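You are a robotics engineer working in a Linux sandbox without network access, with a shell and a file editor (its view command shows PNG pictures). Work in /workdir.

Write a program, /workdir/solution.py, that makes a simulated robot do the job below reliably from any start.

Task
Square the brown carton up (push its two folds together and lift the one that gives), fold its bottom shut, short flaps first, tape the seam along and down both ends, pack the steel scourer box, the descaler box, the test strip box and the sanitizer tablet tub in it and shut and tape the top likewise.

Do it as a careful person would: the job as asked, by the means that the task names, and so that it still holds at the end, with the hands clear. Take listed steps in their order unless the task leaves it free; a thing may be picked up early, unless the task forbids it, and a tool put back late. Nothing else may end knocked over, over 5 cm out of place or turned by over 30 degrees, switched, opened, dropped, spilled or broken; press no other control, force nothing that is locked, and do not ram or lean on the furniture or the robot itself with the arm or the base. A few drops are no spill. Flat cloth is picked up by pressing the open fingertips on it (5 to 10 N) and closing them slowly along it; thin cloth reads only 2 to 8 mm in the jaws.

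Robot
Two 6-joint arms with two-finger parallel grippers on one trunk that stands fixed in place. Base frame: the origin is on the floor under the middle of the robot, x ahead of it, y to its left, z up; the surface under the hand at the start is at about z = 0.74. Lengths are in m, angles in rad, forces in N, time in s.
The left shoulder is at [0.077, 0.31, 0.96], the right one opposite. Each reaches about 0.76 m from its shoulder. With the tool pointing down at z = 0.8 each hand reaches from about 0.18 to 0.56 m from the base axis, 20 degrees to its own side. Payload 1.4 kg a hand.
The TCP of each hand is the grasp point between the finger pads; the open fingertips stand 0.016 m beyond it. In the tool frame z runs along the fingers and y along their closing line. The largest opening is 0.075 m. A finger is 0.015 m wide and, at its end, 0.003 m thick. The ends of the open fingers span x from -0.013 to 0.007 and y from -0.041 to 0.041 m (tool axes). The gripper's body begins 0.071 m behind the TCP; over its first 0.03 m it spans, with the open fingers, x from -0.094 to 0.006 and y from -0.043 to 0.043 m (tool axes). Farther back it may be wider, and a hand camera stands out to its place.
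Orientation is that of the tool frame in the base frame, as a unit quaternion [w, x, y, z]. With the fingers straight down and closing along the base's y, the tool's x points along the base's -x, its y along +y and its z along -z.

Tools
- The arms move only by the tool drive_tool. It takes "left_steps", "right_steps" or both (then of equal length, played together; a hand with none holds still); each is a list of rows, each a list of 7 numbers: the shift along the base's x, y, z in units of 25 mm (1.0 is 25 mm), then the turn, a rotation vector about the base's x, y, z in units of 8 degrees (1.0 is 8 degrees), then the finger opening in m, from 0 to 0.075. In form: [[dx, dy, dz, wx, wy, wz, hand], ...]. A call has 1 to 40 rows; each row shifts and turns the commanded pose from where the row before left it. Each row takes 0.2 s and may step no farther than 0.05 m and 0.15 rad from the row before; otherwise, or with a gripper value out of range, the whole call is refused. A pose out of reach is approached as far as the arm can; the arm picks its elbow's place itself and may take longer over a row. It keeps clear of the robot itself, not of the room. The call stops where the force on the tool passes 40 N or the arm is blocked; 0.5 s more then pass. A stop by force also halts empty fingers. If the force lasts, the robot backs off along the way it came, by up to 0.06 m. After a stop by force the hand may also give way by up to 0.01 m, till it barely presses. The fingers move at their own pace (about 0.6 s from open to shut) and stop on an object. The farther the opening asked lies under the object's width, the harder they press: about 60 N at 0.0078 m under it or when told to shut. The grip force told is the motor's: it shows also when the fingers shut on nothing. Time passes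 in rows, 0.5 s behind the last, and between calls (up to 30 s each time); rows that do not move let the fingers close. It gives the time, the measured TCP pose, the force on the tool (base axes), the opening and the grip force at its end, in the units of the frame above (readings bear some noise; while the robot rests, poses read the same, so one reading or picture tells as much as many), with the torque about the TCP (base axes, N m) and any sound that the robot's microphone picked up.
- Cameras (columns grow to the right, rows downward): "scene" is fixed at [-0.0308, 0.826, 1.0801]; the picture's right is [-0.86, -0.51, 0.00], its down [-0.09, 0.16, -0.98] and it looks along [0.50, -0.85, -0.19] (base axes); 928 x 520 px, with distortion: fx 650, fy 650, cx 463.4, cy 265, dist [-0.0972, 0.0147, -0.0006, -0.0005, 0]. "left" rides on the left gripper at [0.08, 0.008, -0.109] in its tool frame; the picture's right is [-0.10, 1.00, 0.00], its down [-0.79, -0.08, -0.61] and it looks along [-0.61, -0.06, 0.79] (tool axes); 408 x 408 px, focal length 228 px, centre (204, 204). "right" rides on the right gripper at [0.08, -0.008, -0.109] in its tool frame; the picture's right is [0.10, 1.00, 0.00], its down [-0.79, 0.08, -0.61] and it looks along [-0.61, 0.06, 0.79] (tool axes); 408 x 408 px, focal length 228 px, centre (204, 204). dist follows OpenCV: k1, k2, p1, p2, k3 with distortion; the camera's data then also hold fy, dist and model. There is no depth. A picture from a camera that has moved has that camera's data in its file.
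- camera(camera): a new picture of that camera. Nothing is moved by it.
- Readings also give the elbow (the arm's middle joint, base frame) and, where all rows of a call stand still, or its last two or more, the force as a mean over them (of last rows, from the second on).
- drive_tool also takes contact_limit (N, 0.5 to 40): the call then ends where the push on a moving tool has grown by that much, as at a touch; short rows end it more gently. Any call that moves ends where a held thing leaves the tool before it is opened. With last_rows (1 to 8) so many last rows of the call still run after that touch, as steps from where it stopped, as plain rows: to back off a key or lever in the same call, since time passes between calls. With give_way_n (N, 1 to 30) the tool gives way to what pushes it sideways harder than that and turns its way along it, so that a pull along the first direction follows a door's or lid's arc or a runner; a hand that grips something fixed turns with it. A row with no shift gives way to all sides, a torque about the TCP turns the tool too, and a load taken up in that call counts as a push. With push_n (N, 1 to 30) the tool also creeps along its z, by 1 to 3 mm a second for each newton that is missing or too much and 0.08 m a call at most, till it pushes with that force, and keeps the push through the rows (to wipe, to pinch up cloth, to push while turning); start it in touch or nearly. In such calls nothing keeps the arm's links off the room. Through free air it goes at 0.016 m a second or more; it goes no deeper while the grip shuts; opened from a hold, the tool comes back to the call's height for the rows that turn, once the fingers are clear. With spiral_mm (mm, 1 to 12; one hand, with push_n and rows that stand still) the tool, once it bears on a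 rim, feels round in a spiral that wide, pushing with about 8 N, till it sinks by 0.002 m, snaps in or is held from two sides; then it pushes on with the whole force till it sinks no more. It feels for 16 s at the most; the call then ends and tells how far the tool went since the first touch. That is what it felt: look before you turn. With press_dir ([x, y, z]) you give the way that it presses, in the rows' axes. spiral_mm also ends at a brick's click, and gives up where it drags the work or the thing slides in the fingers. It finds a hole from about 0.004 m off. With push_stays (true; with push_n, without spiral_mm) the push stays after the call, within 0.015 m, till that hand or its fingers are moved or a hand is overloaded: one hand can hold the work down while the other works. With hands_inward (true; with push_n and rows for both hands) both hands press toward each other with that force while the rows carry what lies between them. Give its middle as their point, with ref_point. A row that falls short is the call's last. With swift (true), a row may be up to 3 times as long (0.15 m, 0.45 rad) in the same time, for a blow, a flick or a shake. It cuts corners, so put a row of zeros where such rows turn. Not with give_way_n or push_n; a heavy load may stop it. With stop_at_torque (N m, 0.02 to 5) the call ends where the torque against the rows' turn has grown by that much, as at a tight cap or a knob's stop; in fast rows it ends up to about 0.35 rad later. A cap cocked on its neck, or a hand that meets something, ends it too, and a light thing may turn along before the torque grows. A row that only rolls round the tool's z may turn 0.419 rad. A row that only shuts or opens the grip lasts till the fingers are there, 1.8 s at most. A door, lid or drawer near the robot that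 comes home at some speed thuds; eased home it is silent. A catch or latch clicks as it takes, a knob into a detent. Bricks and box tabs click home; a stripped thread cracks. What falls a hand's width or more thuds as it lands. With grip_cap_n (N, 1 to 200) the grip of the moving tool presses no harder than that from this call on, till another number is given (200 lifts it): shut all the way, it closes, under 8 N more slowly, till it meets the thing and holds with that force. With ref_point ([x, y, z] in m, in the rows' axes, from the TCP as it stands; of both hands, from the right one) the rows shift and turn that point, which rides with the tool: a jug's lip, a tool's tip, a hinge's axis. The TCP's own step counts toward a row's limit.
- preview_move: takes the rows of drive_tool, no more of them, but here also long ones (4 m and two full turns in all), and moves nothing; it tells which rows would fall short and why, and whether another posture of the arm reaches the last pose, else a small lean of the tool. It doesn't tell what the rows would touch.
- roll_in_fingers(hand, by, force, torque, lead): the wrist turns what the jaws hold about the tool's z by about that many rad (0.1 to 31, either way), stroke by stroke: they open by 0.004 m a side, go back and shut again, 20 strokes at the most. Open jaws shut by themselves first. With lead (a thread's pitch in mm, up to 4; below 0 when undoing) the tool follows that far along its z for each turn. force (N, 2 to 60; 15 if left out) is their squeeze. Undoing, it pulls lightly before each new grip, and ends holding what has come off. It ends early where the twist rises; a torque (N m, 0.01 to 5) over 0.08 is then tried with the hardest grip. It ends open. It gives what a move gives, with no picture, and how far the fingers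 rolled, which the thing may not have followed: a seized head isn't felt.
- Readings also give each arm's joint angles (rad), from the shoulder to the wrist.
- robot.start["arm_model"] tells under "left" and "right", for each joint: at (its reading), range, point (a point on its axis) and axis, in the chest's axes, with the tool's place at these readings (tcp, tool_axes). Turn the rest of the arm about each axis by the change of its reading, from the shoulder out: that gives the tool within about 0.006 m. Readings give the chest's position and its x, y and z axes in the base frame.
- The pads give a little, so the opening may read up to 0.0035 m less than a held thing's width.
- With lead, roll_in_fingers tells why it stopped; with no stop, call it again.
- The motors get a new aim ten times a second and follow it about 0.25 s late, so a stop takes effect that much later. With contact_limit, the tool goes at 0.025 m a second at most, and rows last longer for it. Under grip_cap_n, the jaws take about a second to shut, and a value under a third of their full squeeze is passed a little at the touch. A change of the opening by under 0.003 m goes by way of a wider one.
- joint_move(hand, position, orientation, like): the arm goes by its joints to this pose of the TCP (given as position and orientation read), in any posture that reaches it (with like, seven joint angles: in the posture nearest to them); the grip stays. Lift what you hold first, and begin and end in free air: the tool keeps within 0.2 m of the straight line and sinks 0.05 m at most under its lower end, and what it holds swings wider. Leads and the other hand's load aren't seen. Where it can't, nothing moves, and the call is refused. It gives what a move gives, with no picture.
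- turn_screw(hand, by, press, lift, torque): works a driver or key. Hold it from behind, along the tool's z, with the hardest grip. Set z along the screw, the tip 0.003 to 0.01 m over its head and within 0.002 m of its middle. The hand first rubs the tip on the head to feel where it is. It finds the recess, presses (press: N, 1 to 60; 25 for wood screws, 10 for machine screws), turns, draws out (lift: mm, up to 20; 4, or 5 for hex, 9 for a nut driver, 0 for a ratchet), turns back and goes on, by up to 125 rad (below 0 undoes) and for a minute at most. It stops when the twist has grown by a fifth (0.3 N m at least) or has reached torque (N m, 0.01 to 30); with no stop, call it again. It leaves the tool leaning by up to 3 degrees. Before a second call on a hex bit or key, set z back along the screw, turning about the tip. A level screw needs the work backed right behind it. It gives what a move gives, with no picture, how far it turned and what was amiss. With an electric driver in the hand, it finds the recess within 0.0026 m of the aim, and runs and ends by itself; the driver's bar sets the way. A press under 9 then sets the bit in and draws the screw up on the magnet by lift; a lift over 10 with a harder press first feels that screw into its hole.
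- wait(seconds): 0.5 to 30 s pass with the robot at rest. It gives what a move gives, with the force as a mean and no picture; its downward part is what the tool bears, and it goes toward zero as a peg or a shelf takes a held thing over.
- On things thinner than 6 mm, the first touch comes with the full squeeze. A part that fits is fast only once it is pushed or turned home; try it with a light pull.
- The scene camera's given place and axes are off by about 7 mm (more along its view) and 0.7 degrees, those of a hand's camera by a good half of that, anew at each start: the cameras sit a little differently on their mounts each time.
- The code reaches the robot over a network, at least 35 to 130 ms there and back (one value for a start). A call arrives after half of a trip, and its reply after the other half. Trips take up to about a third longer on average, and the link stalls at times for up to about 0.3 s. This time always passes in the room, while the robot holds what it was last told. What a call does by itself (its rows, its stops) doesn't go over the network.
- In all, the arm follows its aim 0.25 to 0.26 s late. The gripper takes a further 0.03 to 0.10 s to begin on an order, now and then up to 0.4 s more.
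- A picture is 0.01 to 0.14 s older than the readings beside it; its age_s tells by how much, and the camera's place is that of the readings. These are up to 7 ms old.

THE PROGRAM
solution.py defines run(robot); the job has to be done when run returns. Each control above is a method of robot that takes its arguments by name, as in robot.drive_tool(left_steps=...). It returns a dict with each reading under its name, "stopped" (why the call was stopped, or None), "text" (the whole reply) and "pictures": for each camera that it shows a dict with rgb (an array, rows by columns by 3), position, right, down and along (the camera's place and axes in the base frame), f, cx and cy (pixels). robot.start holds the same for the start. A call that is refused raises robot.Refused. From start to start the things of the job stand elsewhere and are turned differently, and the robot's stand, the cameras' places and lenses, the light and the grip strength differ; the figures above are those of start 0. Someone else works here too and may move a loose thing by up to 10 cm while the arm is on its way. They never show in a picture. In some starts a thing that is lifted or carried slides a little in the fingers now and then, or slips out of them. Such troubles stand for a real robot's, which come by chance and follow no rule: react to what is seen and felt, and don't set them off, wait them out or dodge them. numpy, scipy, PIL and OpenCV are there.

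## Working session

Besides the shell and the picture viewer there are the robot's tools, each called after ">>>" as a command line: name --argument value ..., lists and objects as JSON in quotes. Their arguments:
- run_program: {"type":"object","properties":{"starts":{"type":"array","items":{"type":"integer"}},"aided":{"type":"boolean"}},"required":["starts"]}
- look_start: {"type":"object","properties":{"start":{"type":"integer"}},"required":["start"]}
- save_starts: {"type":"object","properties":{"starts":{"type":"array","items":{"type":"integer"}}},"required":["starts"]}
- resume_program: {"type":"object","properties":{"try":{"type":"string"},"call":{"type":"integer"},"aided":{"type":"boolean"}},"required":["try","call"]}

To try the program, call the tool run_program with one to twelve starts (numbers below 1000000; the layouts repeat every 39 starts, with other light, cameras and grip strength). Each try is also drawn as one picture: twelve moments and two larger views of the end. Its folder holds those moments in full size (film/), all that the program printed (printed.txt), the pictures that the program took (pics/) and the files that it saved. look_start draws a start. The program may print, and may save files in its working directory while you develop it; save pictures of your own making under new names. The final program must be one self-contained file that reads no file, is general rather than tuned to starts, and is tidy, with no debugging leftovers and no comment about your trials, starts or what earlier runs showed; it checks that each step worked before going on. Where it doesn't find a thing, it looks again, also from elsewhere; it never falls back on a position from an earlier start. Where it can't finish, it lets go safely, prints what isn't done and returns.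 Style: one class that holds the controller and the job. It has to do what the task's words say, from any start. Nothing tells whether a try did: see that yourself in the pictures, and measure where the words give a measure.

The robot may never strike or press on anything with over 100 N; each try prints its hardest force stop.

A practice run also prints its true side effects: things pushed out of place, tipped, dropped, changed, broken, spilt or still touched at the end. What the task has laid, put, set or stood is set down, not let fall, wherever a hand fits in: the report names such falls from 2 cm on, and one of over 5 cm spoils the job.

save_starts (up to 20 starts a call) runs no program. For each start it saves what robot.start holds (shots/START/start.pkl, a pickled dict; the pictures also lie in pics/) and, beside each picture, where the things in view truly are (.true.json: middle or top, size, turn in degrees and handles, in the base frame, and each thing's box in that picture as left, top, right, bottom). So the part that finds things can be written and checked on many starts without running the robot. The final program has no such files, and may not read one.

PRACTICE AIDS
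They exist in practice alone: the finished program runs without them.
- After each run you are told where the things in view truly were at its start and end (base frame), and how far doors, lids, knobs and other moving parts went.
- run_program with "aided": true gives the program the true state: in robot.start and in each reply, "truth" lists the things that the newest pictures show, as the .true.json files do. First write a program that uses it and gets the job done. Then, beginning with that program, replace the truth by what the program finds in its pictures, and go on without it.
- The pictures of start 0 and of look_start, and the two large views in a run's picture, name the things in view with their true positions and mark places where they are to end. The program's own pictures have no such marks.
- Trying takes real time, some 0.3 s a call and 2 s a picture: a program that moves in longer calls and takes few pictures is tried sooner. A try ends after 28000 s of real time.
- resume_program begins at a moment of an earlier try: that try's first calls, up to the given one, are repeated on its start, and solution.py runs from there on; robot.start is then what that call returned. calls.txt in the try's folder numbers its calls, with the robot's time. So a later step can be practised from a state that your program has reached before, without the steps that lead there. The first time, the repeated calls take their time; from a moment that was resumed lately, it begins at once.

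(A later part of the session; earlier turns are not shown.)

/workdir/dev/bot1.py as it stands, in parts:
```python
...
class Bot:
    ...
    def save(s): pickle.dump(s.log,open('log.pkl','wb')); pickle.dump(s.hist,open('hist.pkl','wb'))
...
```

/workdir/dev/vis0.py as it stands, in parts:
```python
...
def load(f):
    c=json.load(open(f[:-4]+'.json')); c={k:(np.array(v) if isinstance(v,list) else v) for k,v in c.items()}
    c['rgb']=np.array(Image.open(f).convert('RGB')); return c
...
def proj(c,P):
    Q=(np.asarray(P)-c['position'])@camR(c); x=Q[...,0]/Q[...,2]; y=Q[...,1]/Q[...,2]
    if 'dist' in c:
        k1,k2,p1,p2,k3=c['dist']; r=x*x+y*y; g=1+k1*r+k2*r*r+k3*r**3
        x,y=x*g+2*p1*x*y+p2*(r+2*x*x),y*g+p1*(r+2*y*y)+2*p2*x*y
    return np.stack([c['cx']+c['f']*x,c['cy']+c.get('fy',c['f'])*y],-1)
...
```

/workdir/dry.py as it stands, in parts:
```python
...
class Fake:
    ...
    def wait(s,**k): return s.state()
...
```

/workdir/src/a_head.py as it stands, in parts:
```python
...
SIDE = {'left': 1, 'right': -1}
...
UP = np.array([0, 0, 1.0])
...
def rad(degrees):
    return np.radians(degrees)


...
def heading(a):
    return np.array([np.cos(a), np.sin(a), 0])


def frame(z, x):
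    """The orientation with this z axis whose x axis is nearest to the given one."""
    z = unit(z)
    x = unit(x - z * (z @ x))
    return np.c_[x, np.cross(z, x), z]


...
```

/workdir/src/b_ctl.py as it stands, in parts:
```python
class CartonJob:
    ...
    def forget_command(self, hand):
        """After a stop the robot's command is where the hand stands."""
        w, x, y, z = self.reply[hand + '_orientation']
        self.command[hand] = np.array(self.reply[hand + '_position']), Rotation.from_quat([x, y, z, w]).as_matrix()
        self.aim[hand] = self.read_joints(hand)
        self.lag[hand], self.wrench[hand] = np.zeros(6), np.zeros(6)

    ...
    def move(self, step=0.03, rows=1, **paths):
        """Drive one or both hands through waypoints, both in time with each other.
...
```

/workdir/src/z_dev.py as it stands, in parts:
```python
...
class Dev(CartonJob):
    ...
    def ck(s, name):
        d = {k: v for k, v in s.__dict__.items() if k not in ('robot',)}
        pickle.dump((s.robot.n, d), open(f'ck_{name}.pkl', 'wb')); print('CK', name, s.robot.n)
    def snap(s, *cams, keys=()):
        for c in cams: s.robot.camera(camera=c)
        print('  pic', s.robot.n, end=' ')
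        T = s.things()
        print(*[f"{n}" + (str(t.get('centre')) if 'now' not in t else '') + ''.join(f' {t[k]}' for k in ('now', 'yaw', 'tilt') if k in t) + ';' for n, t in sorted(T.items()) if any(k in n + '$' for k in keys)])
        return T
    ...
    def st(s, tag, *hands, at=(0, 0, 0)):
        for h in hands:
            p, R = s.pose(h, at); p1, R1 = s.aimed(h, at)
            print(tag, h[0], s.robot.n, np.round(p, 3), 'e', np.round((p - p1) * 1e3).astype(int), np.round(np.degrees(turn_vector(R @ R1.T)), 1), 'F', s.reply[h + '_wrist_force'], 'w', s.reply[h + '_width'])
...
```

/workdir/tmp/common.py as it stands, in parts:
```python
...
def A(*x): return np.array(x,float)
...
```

```bash
cd /workdir && cat src/c_see.py src/z_dev.py tmp/common.py b.sh dry.py
```

```text
    # ------------------------------------------------------------------ cameras and calibration

    def look(self, hand):
        """A picture of a hand's camera, with the camera's place in the tool and in the room."""
        view = dict(self.robot.camera(camera=hand)['pictures'][hand], hand=hand, joints=self.read_joints(hand))
        p, R, _ = forward(hand, view['joints'])
        view['mount'] = R.T @ (view['position'] - p), R.T @ np.c_[view['right'], view['down'], view['along']]
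        view['eye'] = self.eye(view)
        return view

    def mounted(self, view, errors):
        place, axes = view['mount']
        return place + axes @ errors[9:12], axes @ turn(errors[12:15])

    def eye(self, view, errors=None):
        errors = self.errors[view['hand']] if errors is None else errors
        p, R = self.place(view['hand'], view['joints'], errors=errors)
        place, axes = self.mounted(view, errors)
        return p + R @ place, R @ axes

    def own_hand(self, view):
        """Mask of the open gripper in its own camera's picture."""
        shape = HAND_OUTLINE if view['hand'] == 'right' else HAND_OUTLINE * [-1, 1] + [407, 0]
        mask = cv2.fillPoly(np.zeros(view['rgb'].shape[:2], np.uint8), [np.int32(shape)], 1)
        return cv2.dilate(mask, np.ones((9, 9), np.uint8))

    def fit_eye(self, view, slabs, reaches):
        """The camera pose that lays the blocks' silhouette on the picture's brown, and how well that fits."""
        score, hidden = brownness(view['rgb']), self.own_hand(view)
        position, axes = view['eye']
        shift = np.zeros(6)

        def shifted(x):
            return position + x[:3], turn(x[3:]) @ axes

        for reach in reaches:
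            places, normals, pixels = outline(view, slabs, shifted(shift))
            if len(places) < 30:
                return None
            offsets, found = find_edges(score, hidden, pixels, normals, reach)
            if found.sum() < 30:
                return None
            points, normals = on_edges(slabs, places[found]), normals[found]
            seen = pixels[found] + normals * offsets[found, None]
            leeway = np.repeat([0.03 if reach < 10 else 0.003, 0.1], 3)
            fit = least_squares(lambda x: np.r_[((project(view, points, shifted(x)) - seen) * normals).sum(1), x / leeway],
                                shift, loss='cauchy' if reach < 20 else 'soft_l1', f_scale=max(0.7, reach / 6))
            shift = fit.x
        if np.median(np.abs(fit.fun[:-6])) > 0.3:
            return None
        spread = np.linalg.inv(fit.jac.T @ fit.jac) / 2 + np.diag(np.repeat([0.0007, 0.002], 3) ** 2)
        return shifted(shift), np.linalg.cholesky(np.linalg.inv(spread)).T

    def adjust(self, sightings, fingertips, flat):
        """Fit both arms' errors and the flat carton's pose to all sightings of it and of the fingertips."""
        leeway = np.r_[np.tile(np.r_[[0.012] * 3, [0.04] * 3, [0.03] * 3, 0.004, 0.004, 0.006, [0.007] * 3], 2), 0.1, 0.1, 0.3]
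        prior = np.r_[np.zeros(30), flat]

        def misfit(x):
            errors, parts = dict(zip(SIDE, x[:30].reshape(2, 15))), []
            for view, then, (position, axes), weight in sightings:
                back = rz(then[2] - x[32])
                p, R = self.eye(view, errors[view['hand']])
                p = back @ (p - [x[30], x[31], 0]) + [then[0], then[1], 0]
                parts.append(weight @ np.r_[p - position, turn_vector(back @ R @ axes.T)])
            for view, pixels in fingertips:
                points = TIP_POINTS * [1, -SIDE[view['hand']], 1]
                parts.append((project(view, points, self.mounted(view, errors[view['hand']])) - pixels).ravel() / 0.8)
            for hand, joints in self.first_joints.items():
                parts.append((self.place(hand, joints, errors=errors[hand])[0] - forward(hand, joints)[0]) / [0.004, 0.004, 0.003])
            return np.concatenate([*parts, (x - prior) / leeway])

        fit = least_squares(misfit, np.r_[self.errors['left'], self.errors['right'], flat], x_scale=leeway, loss='soft_l1', f_scale=2)
        self.errors = dict(zip(SIDE, fit.x[:30].reshape(2, 15)))
        self.cov = np.linalg.inv(fit.jac.T @ fit.jac)
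        return fit.x[30:], np.linalg.norm(fit.fun[:6 * len(sightings)].reshape(-1, 6), axis=1)

import pickle, os, sys, traceback
np.set_printoptions(precision=4, suppress=True, linewidth=200)
class Spy:
    def __init__(s, r, n): s.r = r; s.n = n; s.start = r.start; s.Refused = r.Refused; s.last = []
    def __getattr__(s, k):
        def f(**kw):
            o = getattr(s.r, k)(**kw); s.n += 1
            if k == 'camera': s.last.append(o)
            else:
                s.last = []
                extra = [l for l in o['text'].split('\n') if not l.startswith(('left_', 'right_', 't:', 'chest', 'stops so far', 'stopped in', 'left joints', 'right joints'))]
                if extra or o['stopped']: print('  >>', s.n, o['stopped'], extra)
            return o
        return f
class Dev(CartonJob):
    dry = False
    def ck(s, name):
        d = {k: v for k, v in s.__dict__.items() if k not in ('robot',)}
        pickle.dump((s.robot.n, d), open(f'ck_{name}.pkl', 'wb')); print('CK', name, s.robot.n)
    def snap(s, *cams, keys=()):
        for c in cams: s.robot.camera(camera=c)
        print('  pic', s.robot.n, end=' ')
        T = s.things()
        print(*[f"{n}" + (str(t.get('centre')) if 'now' not in t else '') + ''.join(f' {t[k]}' for k in ('now', 'yaw', 'tilt') if k in t) + ';' for n, t in sorted(T.items()) if any(k in n + '$' for k in keys)])
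        return T
    def things(s): return {t['name'].replace('brown carton', 'bc'): t for o in s.robot.last for t in o.get('truth', [])}
    def st(s, tag, *hands, at=(0, 0, 0)):
        for h in hands:
            p, R = s.pose(h, at); p1, R1 = s.aimed(h, at)
            print(tag, h[0], s.robot.n, np.round(p, 3), 'e', np.round((p - p1) * 1e3).astype(int), np.round(np.degrees(turn_vector(R @ R1.T)), 1), 'F', s.reply[h + '_wrist_force'], 'w', s.reply[h + '_width'])
def Rx(d): return rx(rad(d))
def Ry(d): return ry(rad(d))
def Rz(d): return rz(rad(d))
def run(robot):
    n = 0; d = None
    if RESUME: n, d = pickle.load(open('/workdir/runs/%s/ck_%s.pkl' % RESUME, 'rb'))
    j = Dev(Spy(robot, n))
    if d: j.__dict__.update(d); j.reply = robot.start if 'left_position' in robot.start else j.reply
    try: script(j)
    except Exception: print(traceback.format_exc()[-400:])
def cal(j,s=8): j.errors=pickle.load(open('/workdir/tmp/err.pkl','rb'))[s]
def A(*x): return np.array(x,float)
ROLL=A(.028,.0075,0); ROLLER=A(.1405,-.05,0)
def aimcam(j,h,target,eye,spins=range(-180,180,10)):
    """tool pose with camera at eye looking at target (target 17 deg off the tool axis)"""
    best=None; d=unit(np.array(target)-eye)
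    for s in spins:
        R=frame(d,A(0.01,0.02,-1))@Rz(s)@Ry(15); a,m=j.solve(h,eye,R,A(.08,0,-.109))
        if a is None: continue
        tip=j.place(h,a,TIP)[0]
        sc=min(m,.3)-.1*abs(a[5])-10*max(0,.81-tip[2])
        if m>.02 and (best is None or sc>best[0]): best=sc,a
    return best[1]
def turn90(j,c,yaw,h0,c2,yaw2,h1,grip=0.,beta=35,F=8,w=.06):
    u=heading(yaw); v=heading(yaw+np.pi/2)
    def hands(c,yaw,h,al,gap,f):
        u=heading(yaw); v=heading(yaw+np.pi/2); e=np.sin(rad(al))*v-np.cos(rad(al))*UP; z=np.cos(rad(beta))*u+np.sin(rad(beta))*e
        p=A(c[0],c[1],TABLE+h); RR=frame(-.55*u+.65*v-.52*UP,-v-UP)
        return dict(p=p-(.1235+gap)*u,R=frame(z,e),at=A(.005,0,.016),w=w,F=f*u),dict(p=p+(.1235+gap)*u,R=RR,at=A(.005,0,.016),w=0,F=-f*u)
    def go(*ws,step=.02):
        ok=j.move(left=[x[0] for x in ws],right=[x[1] for x in ws],step=step); j.st('','left','right',at=A(.005,0,.016)); return ok
    go(hands(c,yaw,h0+.1,50,.04,0),step=.03); go(hands(c,yaw,h0,50,.02,0)); go(hands(c,yaw,h0,50,0,0),hands(c,yaw,h0,50,0,F),step=.008)
    cm=(np.array(c)+c2)/2
    go(hands(c,yaw,h0+.03,50,0,F),hands(c,yaw,.165,35,0,F),hands(cm,(yaw+yaw2)/2,.185,5,0,F),hands(c2,yaw2,.18,-25,0,F),hands(c2,yaw2,h1+.02,-40,0,F))
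    j.snap('left','scene',keys=['bc$'])
    go(hands(c2,yaw2,h1,-40,0,F),step=.008); go(hands(c2,yaw2,h1,-40,0,0),hands(c2,yaw2,h1,-40,.025,0),step=.01); go(hands(c2,yaw2,h1+.06,-10,.06,0))
def park(j,*hs): j.move(**{h:dict(q=rad([25*SIDE[h],0,78,72,0,0])) for h in hs})
#!/bin/bash
# ./b.sh <<E (RESUME=..., def script(j)) E  -> solution.py, then dry run
cat > tmp/script.py; cat src/[a-y]_*.py src/z_dev.py tmp/common.py tmp/script.py > solution.py; python3 dry.py $1
# kinematic dry run of solution.py: hands go exactly where they are aimed
import pickle,sys,os,io,contextlib,numpy as np
G={}; exec(compile(open('/workdir/solution.py').read(),'solution.py','exec'),G); os.chdir('/workdir/tmp')
class Any(dict):
    def __missing__(s,k): return {'now':90.,'centre':[.39,-.25,.8],'yaw':-90,'tilt':0}
class Fake:
    Refused=RuntimeError; n=0; rows=0; low={'left':(9,0),'right':(9,0)}
    def __init__(s): s.start=pickle.load(open('/workdir/shots/%s/start.pkl'%(sys.argv[1] if len(sys.argv)>1 else 8),'rb'))
    def state(s):
        o=dict(s.start,stopped=None,text='')
        for h,sd in G['SIDE'].items():
            a=J.aim[h]; g=-sd; o[h+'_joint angles']=[g*a[0],a[1],0,a[2],a[3],np.pi/2-g*a[4],g*a[5]]; o[h+'_width']=J.opening[h]
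            m=min((a-G['LOW']).min(),(G['HIGH']-a).min(),a[2]-.35)
            if m<s.low[h][0]: s.low[h]=(round(m,2),J.robot.n,np.degrees(a).round())
        return o
    def drive_tool(s,**k): s.n+=1; s.rows+=max(len(v) for n,v in k.items() if 'steps' in n); return s.state()
    def wait(s,**k): return s.state()
    def camera(s,camera): return s.start
r=Fake(); n=0; d=None
if G['RESUME']: n,d=pickle.load(open('/workdir/runs/%s/ck_%s.pkl'%G['RESUME'],'rb'))
J=G['Dev'](G['Spy'](r,n)); J.things=lambda: Any(); J.dry=True; J.ck=lambda n: 0
if d: J.__dict__.update(d)
try:
    with contextlib.redirect_stdout(io.StringIO()): G['script'](J)
    print('dry ok',r.n,'calls',round(r.rows*.2+r.n*.6),'s',r.low)
except Exception as e:
    import traceback; print('DRY FAIL',repr(e),[(f.lineno,f.name) for f in traceback.extract_tb(e.__traceback__)][1:4]); L=open('/workdir/solution.py').read().split('\n'); print(L[[f for f in traceback.extract_tb(e.__traceback__) if f.name=='script'][0].lineno-1][:160])
```

```bash
cd /workdir && cat tmp/script.py; ls runs/031_start8 runs/031_start8/*/; cat runs/031_start8/printed.txt | tail -40; cat tmp/s1.py tmp/s2.py; cat mont.py
```

```text
RESUME=('030_start8','squared')
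def script(j):
    g=A(.408,-.59,.769); G=Rz(36); n=g+G@A(.125,-.04,0)
    park(j,"right")
    for eye in (n+A(-.06,0,.2),n+A(-.1,-.1,.18)):
        j.move(right=dict(q=aimcam(j,'right',n,eye))); j.snap('right')
    park(j,"right")
    turn90(j,A(.39,-.244),rad(-90),.0885,A(.40,-.23),rad(-75),.142)
    j.snap('left','right','scene',keys=['bc$','flap','wall'])
    j.ck('up')
runs/031_start8:
calls.txt
ck_up.pkl
film
film.png
pics
printed.txt
solution.py

runs/031_start8/film/:
00_49s.png
01_55s.png
02_66s.png
03_76s.png
04_81s.png
05_102s.png
06_116s.png
07_127s.png
08_136s.png
09_136s.png
10_141s.png
11_141s.png

runs/031_start8/pics/:
064_right.json
064_right.png
068_right.json
068_right.png
072_right.json
072_right.png
080_left.json
080_left.png
081_scene.json
081_scene.png
085_left.json
085_left.png
086_right.json
086_right.png
087_scene.json
087_scene.png
  pic 49 
  pic 52 
 l 54 [ 0.389 -0.079  0.928] e [-1  2 -1] [-0.   1.   0.5] F [0.2, 1.1, 2.7] w 0.06
 r 54 [ 0.39  -0.407  0.928] e [ 0  0 -1] [ 0.1  0.9 -0.3] F [0.1, 1.4, 0.5] w 0.0
 l 55 [ 0.39  -0.095  0.826] e [ 0  5 -3] [0.7 0.9 0.5] F [-2.5, 1.8, 1.9] w 0.06
 r 55 [ 0.389 -0.386  0.829] e [-1  2  0] [ 0.2  0.6 -0.1] F [-0.4, -1.5, 2.1] w 0.0
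 l 56 [ 0.392 -0.118  0.833] e [2 2 4] [-0.6 -0.2  0.4] F [-0.9, 11.5, 2.6] w 0.06
 r 56 [ 0.389 -0.368  0.827] e [-1 -1 -2] [-0.2  0.2 -0.2] F [1.0, -9.6, -1.1] w 0.0
 l 57 [ 0.363 -0.111  0.897] e [-5  0 -5] [ 0.3  0.3 -0.6] F [-6.3, 9.4, 0.6] w 0.06
 r 57 [ 0.43  -0.352  0.897] e [-2 -3 -5] [-0.7  1.   0. ] F [1.3, -7.9, 0.0] w 0.0
  pic 59 bc[0.312, -0.259, 0.899] -74.0 90;
 l 60 [ 0.363 -0.112  0.885] e [-5 -1  3] [ 0.1  0.5 -0.4] F [-2.0, 6.9, 2.2] w 0.06
 r 60 [ 0.432 -0.352  0.881] e [ 0 -3 -1] [-0.8 -0.   0.1] F [2.3, -7.3, 2.0] w 0.0
 l 61 [ 0.359 -0.087  0.878] e [-2  0 -4] [ 0.2  0.4 -0. ] F [2.5, -3.0, -2.0] w 0.06
 r 61 [ 0.438 -0.372  0.881] e [-1  1 -1] [0.  0.  0.1] F [-3.1, 4.2, 0.8] w 0.0
 l 62 [ 0.353 -0.055  0.944] e [ 1 -3  2] [-0.8  0.3  0.1] F [3.4, -1.6, 0.3] w 0.06
 r 62 [ 0.449 -0.407  0.942] e [2 0 0] [-0.2 -0.2  0.1] F [-3.4, 4.3, -1.6] w 0.0
  pic 65 bc[0.312, -0.258, 0.881] -73.0 90; bc back bottom flap 0.0; bc back top flap 0.7; bc back wall 93.3; bc front bottom flap 0.0; bc left bottom flap -0.0; bc left top flap -0.0; bc left wall 86.7; bc right bottom flap 0.0; bc right top flap 0.0; bc right wall 86.7;
CK up 65
import sys; sys.path.insert(0,'/workdir/dev')
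from kin import *
UP=np.array([0,0,1.])
def gunR(d,psi):
    c,s=np.cos(np.radians(psi)),np.sin(np.radians(psi)); return np.c_[-c*d-s*UP,-s*d+c*UP,np.cross(UP,d)]
def keys(top): return [(-.133,top-.05,85),(-.133,top+.0,85),(-.11,top+.013,70),(0,top+.013,55),(.12,top+.013,45),(.133,top-.065,35),(.133,top-.065,65)]
def ev(c,phi,beta,flip,top,gx=-.075,show=False):
    d=np.array([np.cos(np.radians(phi)),np.sin(np.radians(phi)),0]); G=Ry(-beta)@DOWN@Rz(180*flip); m=9
    for s,z,psi in keys(top):
        Rg=gunR(d,psi); p=np.r_[c,z]+s*d+Rg@[gx-.1405,-.017+.05,0]; R=Rg@G
        a=ik('right',p,R); m=min(m,margin('right',p,R))
        if a is not None:
            _,_,(S,E,P,W)=fk('right',a,True); m=min(m,(np.linalg.norm(W-base('right'))-.2)*5)
            if show: print(np.round(np.degrees(a)),p,W,p+R@[.08,0,-.109])
    return m
if __name__=='__main__':
  for c in ([.40,-.2],[.45,-.1],[.4,-.3]):
    for flip in (0,1):
        print(c,'flip',flip,'phi',list(range(60,301,15)))
        for beta in (-20,0,15,30,45,60):
            print('%3d'%beta,' '.join('%3d/%-3d'%tuple(max(-9,np.degrees(ev(c,phi,beta,flip,t))) for t in(.936,.853)) for phi in range(60,301,15)).replace(' -9/-9 ','   .   '))
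import sys; sys.path.insert(0,'/workdir/tmp')
from s1 import *
import s1
s1.keys=lambda top: [(-.133,top-.05,68),(-.12,top+.013,65),(0,top+.013,55),(.12,top+.013,45),(.133,top-.065,42),(.133,top-.065,65)]
for flip in (0,1):
    print('flip',flip)
    for x in (.35,.4,.45,.5,.55):
        row=[]
        for y in (-.35,-.25,-.15,-.05,.1):
            best=max((min(ev([x,y],phi,beta,flip,t,-.06) for t in(.936,.853)),phi,beta) for phi in range(75,250,15) for beta in(-15,0,15,30,45,60))
            row.append('%4d (%3d,%3d)'%(np.degrees(best[0]),*best[1:]))
        print(x,*row)
ev([.42,-.2],120,20,1,.936,-.06,True);ev([.42,-.2],120,20,1,.853,-.06,True)
import sys,glob
from PIL import Image, ImageDraw
# mont.py out scale cols files...
out,sc,cols=sys.argv[1],float(sys.argv[2]),int(sys.argv[3])
ims=[(f,Image.open(f).convert('RGB')) for f in sys.argv[4:]]
ims=[(f,(i.rotate(180) if i.size[0]==i.size[1] else i)) for f,i in ims]
H=int(max(i.size[1] for f,i in ims)*sc)
ims=[(f,i.resize((int(i.size[0]*sc),int(i.size[1]*sc)),Image.LANCZOS)) for f,i in ims]
rows=[ims[k:k+cols] for k in range(0,len(ims),cols)]
W=Image.new('RGB',(max(sum(i.size[0] for f,i in r) for r in rows),sum(max(i.size[1] for f,i in r) for r in rows)))
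y=0
for r in rows:
    x=0
    for f,i in r:
        W.paste(i,(x,y)); ImageDraw.Draw(W).text((x+3,y+3),f.split('/')[-1][:-4],fill=(255,255,0)); x+=i.size[0]
    y+=max(i.size[1] for f,i in r)
W.save(out)
```

View /workdir/start0/pics/000_scene.png

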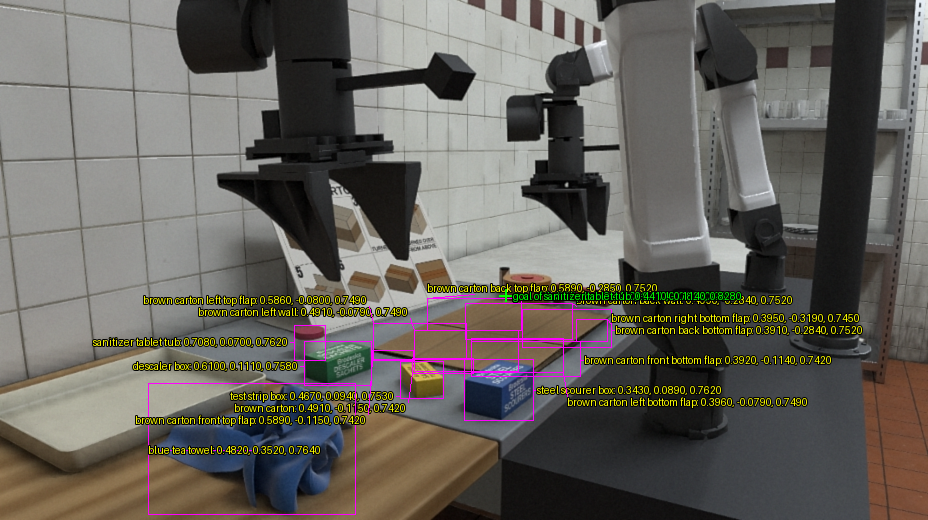

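```bash
cd /workdir && python3 mont.py tmp/a.png 1 3 runs/031_start8/pics/087_scene.png runs/031_start8/pics/085_left.png runs/031_start8/pics/086_right.png runs/031_start8/pics/064_right.png runs/031_start8/pics/068_right.png runs/031_start8/film/11_141s.png; cat runs/027_start8/solution.py | sed -n '/^RESUME/,$p'; cat runs/030_start8/solution.py | sed -n '/^RESUME/,$p'; cat runs/026_start8/solution.py | sed -n '/^RESUME/,$p'
```

```text
RESUME=('026_start8','gunturned')
def script(j):
    m=A(.39,-.25,TABLE); yaw=rad(-90); u=heading(yaw); Q=rz(yaw+np.pi/2)
    OT=A(.005,-.0375,.016); RL=Q@Rx(-30)@Ry(-22)@DOWN; RR=Q@Rx(20)@DOWN
    P=lambda s,h: m+s*u+h*UP
    j.move(right=dict(p=P(.222,.045),R=RR,w=OPEN,at=OT),left=dict(p=P(-.214,.05),R=RL,w=0,at=TIP))
    j.move(right=dict(p=P(.222,-.004),at=OT),left=dict(p=P(-.214,-.004),at=TIP),step=.005)
    dz=j.pose('right',OT)[0][2]-TABLE; print(dz)
    j.move(right=dict(p=P(.210,dz+.0115),at=OT),left=dict(F=[0,0,-3],at=TIP),step=.005); j.settle('right',within=.0007)
    j.move(right=dict(p=P(.19,dz+.0115),at=OT),step=.004); j.st('contact','right',at=OT)
    j.move(right=dict(F=-7*u,at=OT)); c=j.pose('right',OT)[0]; a=j.pose('left',TIP)[0]; a[2]=.736
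    B=c-.17*A(*u[:2]*np.cos(.035),.035)
    def fold(th,shift=0,Fr=None,Ft=None):
        t=rad(th); r=np.cos(t)*u+np.sin(t)*UP; tan=-np.sin(t)*u+np.cos(t)*UP
        Ft=(.1+.25*min(th/60,1))/.17 if Ft is None else Ft
        Fr=np.interp(th,[2,10,22,35,50,70],[17,17,13,9,7,5]) if Fr is None else Fr
        F=Ft*tan-Fr*r
        return dict(p=B+.17*r+shift*u,F=F,at=OT),dict(p=a+shift*u+(.012*UP if shift else 0),F=-(F@u)*u*.9-3*UP*(not shift),at=TIP)
    def go(*ws,step=.01,left=True):
        ok=j.move(right=[w[0] for w in ws],**(dict(left=[w[1] for w in ws]) if left else {}),step=step)
        j.snap('right',keys=['back wall']); j.st('','right',at=OT); return ok
    go(fold(2),fold(7),step=.005)
    go(*[fold(t) for t in (12,22,35,50,60,70)])
    go(fold(70,.001),fold(70,.085),fold(80,.085),fold(92,.085))
    j.move(left=[dict(p=a+.06*u+.03*UP,F=[0,0,0],at=TIP),dict(p=a-.08*u+.15*UP,at=TIP)])
    j.ck('ninety')
    for top in (130,145,158):
        go(*[fold(t,.085) for t in np.linspace(100,top,6)],left=False)
        go(*[fold(t,.085,3,1) for t in np.linspace(top,65 if top<140 else 80,8)],left=False)
        j.move(right=dict(p=j.aimed('right',OT)[0]+.012*u+.01*UP,F=[0,0,0],at=OT)); T=j.snap('right',keys=['back wall'])
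        th=180-T['bc back wall']['now']; B=np.array(T['bc back wall']['centre'])+.12*u-.17*(np.cos(rad(th))*u+np.sin(rad(th))*UP)-.085*u-.002*UP
        j.move(right=fold(th,.085,3,0)[0],step=.005); j.move(right=[fold(t,.085)[0] for t in np.linspace(th,95,4)],step=.01)
RESUME=('027_start8','ninety')
def script(j):
    u=heading(rad(-90)); OT=A(.005,-.0375,.016); t=rad(90.6)
    B=j.pose('right',OT)[0]-.17*(np.cos(t)*u+np.sin(t)*UP)
    def fold(th,Fr=5,Ft=2,out=0):
        t=rad(th); r=np.cos(t)*u+np.sin(t)*UP; tan=-np.sin(t)*u+np.cos(t)*UP
        return dict(p=B+(.17+out)*r,F=Ft*tan-Fr*r,at=OT)
    def ang():
        j.robot.camera(camera='right'); T=j.things(); return round(180-T['bc back wall']['now'],1),T['bc back wall']['centre']
    j.move(right=[fold(t,7) for t in np.linspace(90,131,5)],step=.015); print(ang())
    for k in range(2): j.robot.wait(seconds=10); print(ang(),j.reply['right_wrist_force'])
    j.move(right=[fold(t,2,.5) for t in np.linspace(125,95,4)],step=.015); print(ang())
    j.move(right=fold(90,0,0,.03),step=.008); print(ang())
    j.robot.wait(seconds=20); print(ang())
    j.ck('squared')
RESUME=None
def script(j):
    cal(j)
    j.move(right=dict(p=[.52,-.24,.87],R=Ry(-55)@DOWN)); j.snap("right")
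    g=A(.399,-.54,.769); G=Rz(0); H=A(-.07,-.017,-.005); T=Ry(-25)@DOWN
    j.move(right=dict(p=g+G@H+[-.02,0,.1],R=G@T,w=.06))
    j.move(right=dict(p=g+G@H),step=.015); j.st('at','right'); j.settle('right'); j.st('at','right')
    j.move(right=dict(w=0),rows=2); j.st('shut','right'); j.snap('right',keys=['gun'])
    j.move(right=dict(p=g+G@H+[0,0,.05]),step=.01)
    G2=Rz(35); g2=g+G@ROLL+[0,-.035,0]-G2@ROLL
    j.move(right=dict(p=g2+G2@H+[0,0,.05],R=G2@T),step=.015)
    j.move(right=dict(p=g2+G2@H),step=.008); j.st('down','right')
    j.move(right=dict(w=.06),rows=2); j.move(right=dict(p=g2+G2@H+[-.02,0,.13])); j.snap('right',keys=['gun']); print(g2)
    j.ck('gunturned')
    OT=A(.005,-.0375,.016); x=.39
    RL=Rx(-30)@Ry(-22)@DOWN; RR=Rx(20)@DOWN
    j.move(right=dict(p=[x,-.475,.785],R=RR,w=OPEN,at=OT),left=dict(p=[x,-.036,.79],R=RL,w=0,at=TIP))
    j.move(right=dict(p=[x,-.475,.736],at=OT),left=dict(p=[x,-.036,.736],at=TIP),step=.005)
    j.st('touch','right',at=OT); j.st('touch','left',at=TIP)
    j.move(right=dict(F=[0,0,-3],at=OT),left=dict(F=[0,0,-4],at=TIP))
    j.st('touch','right',at=OT); j.st('touch','left',at=TIP)
    z0=.74
    yC=-.455
    for dz in (.005,.008,.011):
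        j.move(right=dict(p=[x,yC-.012,z0+dz],at=OT,F=[0,0,0]),step=.005); j.settle('right',within=.0007); j.st('hover','right',at=OT)
        j.move(right=dict(p=[x,yC+.008,z0+dz],at=OT),step=.004); a=j.pose('right',OT)[0]
        j.move(right=dict(F=[0,7,0],at=OT)); b=j.pose('right',OT)[0]; yC=b[1]
        j.move(right=dict(p=[x,yC,z0+dz],F=[0,12,0],at=OT),left=dict(F=[0,-10,-5],at=TIP)); c=j.pose('right',OT)[0]
        j.move(right=dict(p=[x,yC,z0+dz+.012],at=OT),step=.005)
        print('dz',dz,np.round(a-[0,0,z0],4),np.round(b-[0,0,z0],4),np.round(c-[0,0,z0],4),end=' ')
        for F in (14,18,22):
            ok=j.move(right=[dict(F=[0,F,0],at=OT),{},{}],left=dict(F=[0,-F+2,-5],at=TIP))
            j.robot.camera(camera='right'); T=j.things(); print('%.0fN:%.1f'%(-j.reply['right_wrist_force'][1],180-T['bc back wall']['now']),end=' ')
            if T['bc back wall']['now']<175 or not ok: break
        print(j.robot.n,np.round(j.pose('right',OT)[0]-[0,0,z0],4),np.round(j.pose('left',TIP)[0],4),T['bc back wall']['centre'])
        if not ok: break
        j.move(right=dict(F=[0,3,0],at=OT),left=dict(F=[0,0,-4],at=TIP))
        j.move(right=[dict(p=[x,yC,z0+dz],at=OT),dict(p=[x,yC-.015,z0+dz],at=OT,F=[0,0,0])],step=.01)
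```

View /workdir/tmp/a.png

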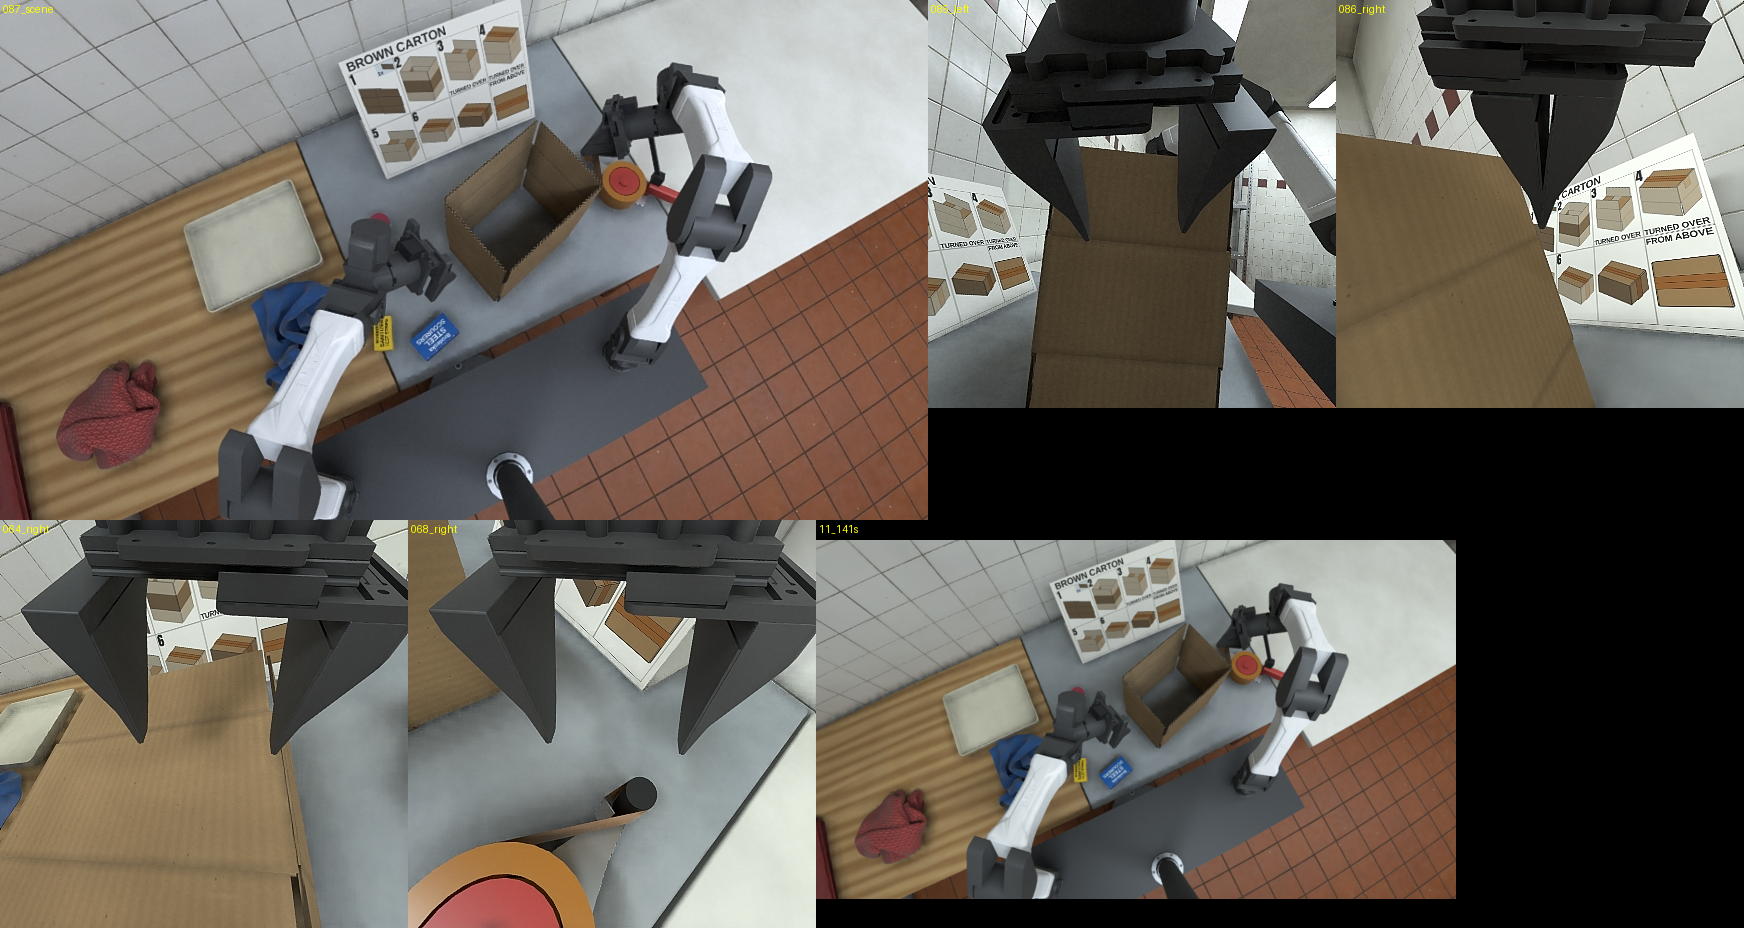

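```bash
cd /workdir && cat >> tmp/common.py <<'E'
FT=A(.005,0,.016)
def shorts(j,c,yaw,zh,top=128,hold=8,r=.048):
    u=heading(yaw); v=heading(yaw+np.pi/2); c=A(c[0],c[1],zh)
    def w(h,th,off=0,F=0,r=r):
        i=u*SIDE[h]; t=rad(th); way=np.cos(t)*UP+np.sin(t)*i; n=np.sin(t)*UP-np.cos(t)*i
        e=rad(np.interp(th,[0,130],[35,66])); z=np.cos(e)*i-np.sin(e)*UP
        if h=='right': z=z+.35*v*np.interp(th,[0,130],[1.3,.5])
        return dict(p=c-.122*i+r*way+(.002+off)*n,R=frame(z,-i-UP-(.8*v if h=='right' else 0)),w=0,at=FT,F=-F*n)
    def go(*ws,step=.015):
        ok=j.move(**{h:[w(h,*x) for x in ws] for h in SIDE},step=step); j.st(str(ws[-1]),'left','right',at=FT); return ok
    go((0,.03),step=.03); go((0,0),(15,0,1),(30,0,2),(45,0,2)); j.snap('scene',keys=['bc$','flap'])
    go(*[(t,0,2.5) for t in np.linspace(60,top,6)]); j.snap('scene',keys=['bc$','flap'])
    j.robot.wait(seconds=hold)
    go((110,0,1),(90,0,0),(80,.02),(50,.07)); j.snap('scene',keys=['bc$','flap'])
E
./b.sh <<'E'
RESUME=('031_start8','up')
def script(j):
    shorts(j,A(.396,-.236),rad(-73),.933)
    j.snap('left','right')
    j.ck('shorts')
E
```

```text
DRY FAIL Failed('the right arm cannot reach [ 0.441 -0.383  0.981]') [(533, 'script'), (527, 'shorts'), (526, 'go')]
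    shorts(j,A(.396,-.236),rad(-73),.933)
```

```bash
cd /workdir && cat dev/vis0.py; python3 - <<'E'
import pickle,numpy as np
for s in range(39):
    st=pickle.load(open(f'shots/{s}/start.pkl','rb')); c=st['pictures']['scene']
    out=[]
    for h in('left','right'):
        p=np.array(st[h+'_position'])+[0,0,.08]; q=(p-c['position'])@np.c_[c['right'],c['down'],c['along']]
        px=q[:2]/q[2]*c['f']+[c['cx'],c['cy']]
        d=p-c['position']
        if q[2]>0 and 30<px[0]<900 and 60<px[1]<480: out.append((h,round(np.linalg.norm(d),2),np.round(d/np.linalg.norm(d),2)))
    print(s,np.round(c['position'],2),out)
E
```

```text
import json,numpy as np,cv2
from PIL import Image
def load(f):
    c=json.load(open(f[:-4]+'.json')); c={k:(np.array(v) if isinstance(v,list) else v) for k,v in c.items()}
    c['rgb']=np.array(Image.open(f).convert('RGB')); return c
def camR(c): return np.c_[c['right'],c['down'],c['along']]
def proj(c,P):
    Q=(np.asarray(P)-c['position'])@camR(c); x=Q[...,0]/Q[...,2]; y=Q[...,1]/Q[...,2]
    if 'dist' in c:
        k1,k2,p1,p2,k3=c['dist']; r=x*x+y*y; g=1+k1*r+k2*r*r+k3*r**3
        x,y=x*g+2*p1*x*y+p2*(r+2*x*x),y*g+p1*(r+2*y*y)+2*p2*x*y
    return np.stack([c['cx']+c['f']*x,c['cy']+c.get('fy',c['f'])*y],-1)
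def ortho(c,z,x0,x1,y0,y1,res,grid=.05):
    X,Y=np.meshgrid(np.arange(x1,x0,-res),np.arange(y1,y0,-res),indexing='ij')
    uv=proj(c,np.stack([X,Y,0*X+z],-1)).astype(np.float32)
    im=cv2.remap(c['rgb'],uv[...,0],uv[...,1],cv2.INTER_CUBIC)
    if grid:
        for x in np.arange(np.ceil(x0/grid)*grid,x1,grid):
            r=int(round((x1-x)/res)); im[r:r+1,::3]=(0,255,255); cv2.putText(im,f'{x:.2f}',(0,r),0,.35,(0,255,255))
        for y in np.arange(np.ceil(y0/grid)*grid,y1,grid):
            r=int(round((y1-y)/res)); im[::3,r:r+1]=(0,255,255); cv2.putText(im,f'{y:.2f}',(r,10),0,.35,(0,255,255))
    return im
0 [-0.03  0.83  1.08] [('left', np.float64(0.48), array([ 0.63, -0.78,  0.01])), ('right', np.float64(1.02), array([ 0.33, -0.94, -0.04]))]
1 [0.06 0.44 2.08] [('right', np.float64(1.19), array([ 0.21, -0.47, -0.86]))]
2 [-0.04 -0.95  1.08] [('left', np.float64(1.41), array([ 0.23,  0.97, -0.03])), ('right', np.float64(0.78), array([ 0.49,  0.87, -0.05]))]
3 [0.   0.24 1.8 ] [('left', np.float64(0.84), array([ 0.34,  0.22, -0.91])), ('right', np.float64(0.95), array([ 0.32, -0.5 , -0.8 ]))]
4 [ 0.01 -0.8   1.27] [('left', np.float64(1.28), array([ 0.22,  0.96, -0.18])), ('right', np.float64(0.75), array([ 0.46,  0.83, -0.31]))]
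5 [0.08 1.09 1.4 ] [('left', np.float64(0.94), array([ 0.26, -0.91, -0.32])), ('right', np.float64(1.2), array([ 0.16, -0.94, -0.3 ]))]
6 [0.05 0.96 1.27] [('left', np.float64(0.93), array([ 0.28, -0.93, -0.24])), ('right', np.float64(1.17), array([ 0.2 , -0.97, -0.15]))]
7 [ 0.14 -0.97  1.15] [('left', np.float64(1.14), array([ 0.13,  0.99, -0.06])), ('right', np.float64(0.9), array([ 0.2 ,  0.97, -0.13]))]
8 [0.14 0.01 1.74] [('left', np.float64(0.68), array([ 0.19,  0.05, -0.98])), ('right', np.float64(0.73), array([ 0.26, -0.32, -0.91]))]
9 [-0.04 -0.72  1.27] [('right', np.float64(0.71), array([ 0.55,  0.77, -0.32]))]
10 [0.04 0.07 2.14] [('left', np.float64(1.19), array([ 0.21,  0.29, -0.93])), ('right', np.float64(1.18), array([ 0.25, -0.24, -0.94]))]
11 [-0.01  0.97  1.25] [('left', np.float64(0.89), array([ 0.4 , -0.88, -0.24])), ('right', np.float64(1.15), array([ 0.28, -0.94, -0.19]))]
12 [ 0.49 -0.6   1.21] [('left', np.float64(1.02), array([-0.23,  0.96, -0.17])), ('right', np.float64(0.66), array([-0.33,  0.92, -0.22]))]
13 [ 0.2  -0.14  1.81] [('left', np.float64(0.95), array([ 0.09,  0.58, -0.81])), ('right', np.float64(0.78), array([ 0.17, -0.09, -0.98]))]
14 [0.19 0.68 1.16] [('left', np.float64(0.66), array([ 0.12, -0.97, -0.19])), ('right', np.float64(0.94), array([ 0.12, -0.99, -0.11]))]
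15 [ 0.   -0.84  1.13] [('left', np.float64(1.09), array([ 0.31,  0.95, -0.09])), ('right', np.float64(0.82), array([ 0.32,  0.94, -0.07]))]
16 [ 0.23 -0.17  1.78] [('left', np.float64(0.8), array([ 0.1 ,  0.36, -0.93])), ('right', np.float64(0.75), array([ 0.15, -0.03, -0.99]))]
17 [0.09 0.13 1.84] [('left', np.float64(0.88), array([ 0.2 ,  0.36, -0.91])), ('right', np.float64(0.9), array([ 0.28, -0.35, -0.89]))]
18 [-0.14 -1.11  1.27] [('left', np.float64(1.63), array([ 0.25,  0.96, -0.11])), ('right', np.float64(1.06), array([ 0.46,  0.86, -0.21]))]
19 [-0.03 -0.79  1.21] [('left', np.float64(1.02), array([ 0.31,  0.94, -0.12])), ('right', np.float64(0.79), array([ 0.44,  0.87, -0.22]))]
20 [ 0.14 -0.41  2.15] [('left', np.float64(1.38), array([ 0.1 ,  0.63, -0.77])), ('right', np.float64(1.16), array([ 0.15,  0.25, -0.96]))]
21 [ 0.08 -0.87  1.11] [('left', np.float64(1.02), array([ 0.22,  0.97, -0.07])), ('right', np.float64(0.78), array([ 0.29,  0.95, -0.09]))]
22 [0.04 0.11 1.78] [('left', np.float64(0.8), array([ 0.37,  0.12, -0.92])), ('right', np.float64(0.79), array([ 0.28, -0.21, -0.94]))]
23 [-0.02 -1.1   1.37] [('left', np.float64(1.61), array([ 0.18,  0.96, -0.21])), ('right', np.float64(1.04), array([ 0.3 ,  0.92, -0.26]))]
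24 [ 0.09 -0.26  2.07] [('left', np.float64(1.09), array([ 0.19,  0.39, -0.9 ])), ('right', np.float64(1.02), array([ 0.16,  0.17, -0.97]))]
25 [ 0.12 -0.1   1.73] [('left', np.float64(0.81), array([ 0.23,  0.48, -0.85])), ('right', np.float64(0.68), array([ 0.22,  0.1 , -0.97]))]
26 [-0.07 -0.8   1.25] [('left', np.float64(1.3), array([ 0.28,  0.95, -0.15])), ('right', np.float64(0.72), array([ 0.57,  0.77, -0.3 ]))]
27 [0.06 0.59 1.13] [('left', np.float64(0.59), array([ 0.35, -0.92, -0.15])), ('right', np.float64(0.88), array([ 0.28, -0.96, -0.05]))]
28 [0.16 0.69 1.1 ] [('left', np.float64(0.58), array([ 0.25, -0.96, -0.11])), ('right', np.float64(0.88), array([ 0.14, -0.99, -0.  ]))]
29 [ 0.29 -0.32  1.77] [('left', np.float64(0.85), array([ 0.03,  0.51, -0.86])), ('right', np.float64(0.72), array([-0.01,  0.2 , -0.98]))]
30 [ 0.19 -0.93  1.09] [('left', np.float64(1.14), array([ 0.14,  0.99, -0.04])), ('right', np.float64(0.8), array([ 0.14,  0.99, -0.01]))]
31 [ 0.17 -0.21  1.75] [('left', np.float64(0.8), array([ 0.17,  0.43, -0.89])), ('right', np.float64(0.72), array([ 0.18,  0.1 , -0.98]))]
32 [ 0.17 -0.92  1.2 ] [('left', np.float64(1.35), array([ 0.09,  0.99, -0.12])), ('right', np.float64(0.76), array([ 0.15,  0.98, -0.12]))]
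33 [0.14 0.26 1.8 ] [('right', np.float64(0.91), array([ 0.22, -0.51, -0.83]))]
34 [-0.16 -1.13  1.28] [('left', np.float64(1.62), array([ 0.28,  0.95, -0.15])), ('right', np.float64(1.03), array([ 0.49,  0.84, -0.23]))]
35 [ 0.12 -0.92  1.04] [('left', np.float64(1.04), array([ 0.19,  0.98, -0.  ])), ('right', np.float64(0.81), array([ 0.23,  0.97, -0.  ]))]
36 [ 0.03 -0.83  1.21] [('left', np.float64(0.97), array([ 0.3 ,  0.94, -0.18])), ('right', np.float64(0.73), array([ 0.36,  0.92, -0.16]))]
37 [ 0.06 -0.76  1.24] [('left', np.float64(0.97), array([ 0.24,  0.96, -0.18])), ('right', np.float64(0.73), array([ 0.35,  0.89, -0.28]))]
38 [-0.16 -1.68  1.21] [('left', np.float64(1.85), array([ 0.26,  0.96, -0.09])), ('right', np.float64(1.58), array([ 0.32,  0.94, -0.11]))]
```

```bash
cd /workdir && cat > tmp/g.py <<'E'
import sys; sys.path.insert(0,'dev')
from vis0 import *
import pickle
from scipy.spatial.transform import Rotation
ims=[]
for s,h,y in((28,'left',0.0),(35,'right',0)):
    st=pickle.load(open(f'shots/{s}/start.pkl','rb')); c={k:(np.array(v) if isinstance(v,list) else v) for k,v in st['pictures']['scene'].items()}
    w,x,yy,z=st[h+'_orientation']; R=Rotation.from_quat([x,yy,z,w]).as_matrix(); p=np.array(st[h+'_position'])
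    res=.0005
    Z,X=np.meshgrid(np.arange(-.32,.06,res),np.arange(-.16,.22,res),indexing='ij')
    uv=proj(c,p+np.stack([X,0*X+y,Z],-1)@R.T).astype(np.float32)
    im=cv2.remap(c['rgb'],uv[...,0],uv[...,1],cv2.INTER_CUBIC); im=(255*(im/255.)**.6).astype(np.uint8)
    for x in np.arange(-.15,.21,.05):
        k=int(round((x+.16)/res)); im[::3,k]=(0,255,255); cv2.putText(im,f'{x:.2f}',(k,10),0,.4,(255,0,0))
    for z in np.arange(-.3,.06,.05):
        k=int(round((z+.32)/res)); im[k,::3]=(0,255,255); cv2.putText(im,f'{z:.2f}',(0,k),0,.4,(255,0,0))
    ims.append(im)
Image.fromarray(np.hstack(ims)).save('tmp/a.png')
E
python3 tmp/g.py
```

```text
(no output)
```

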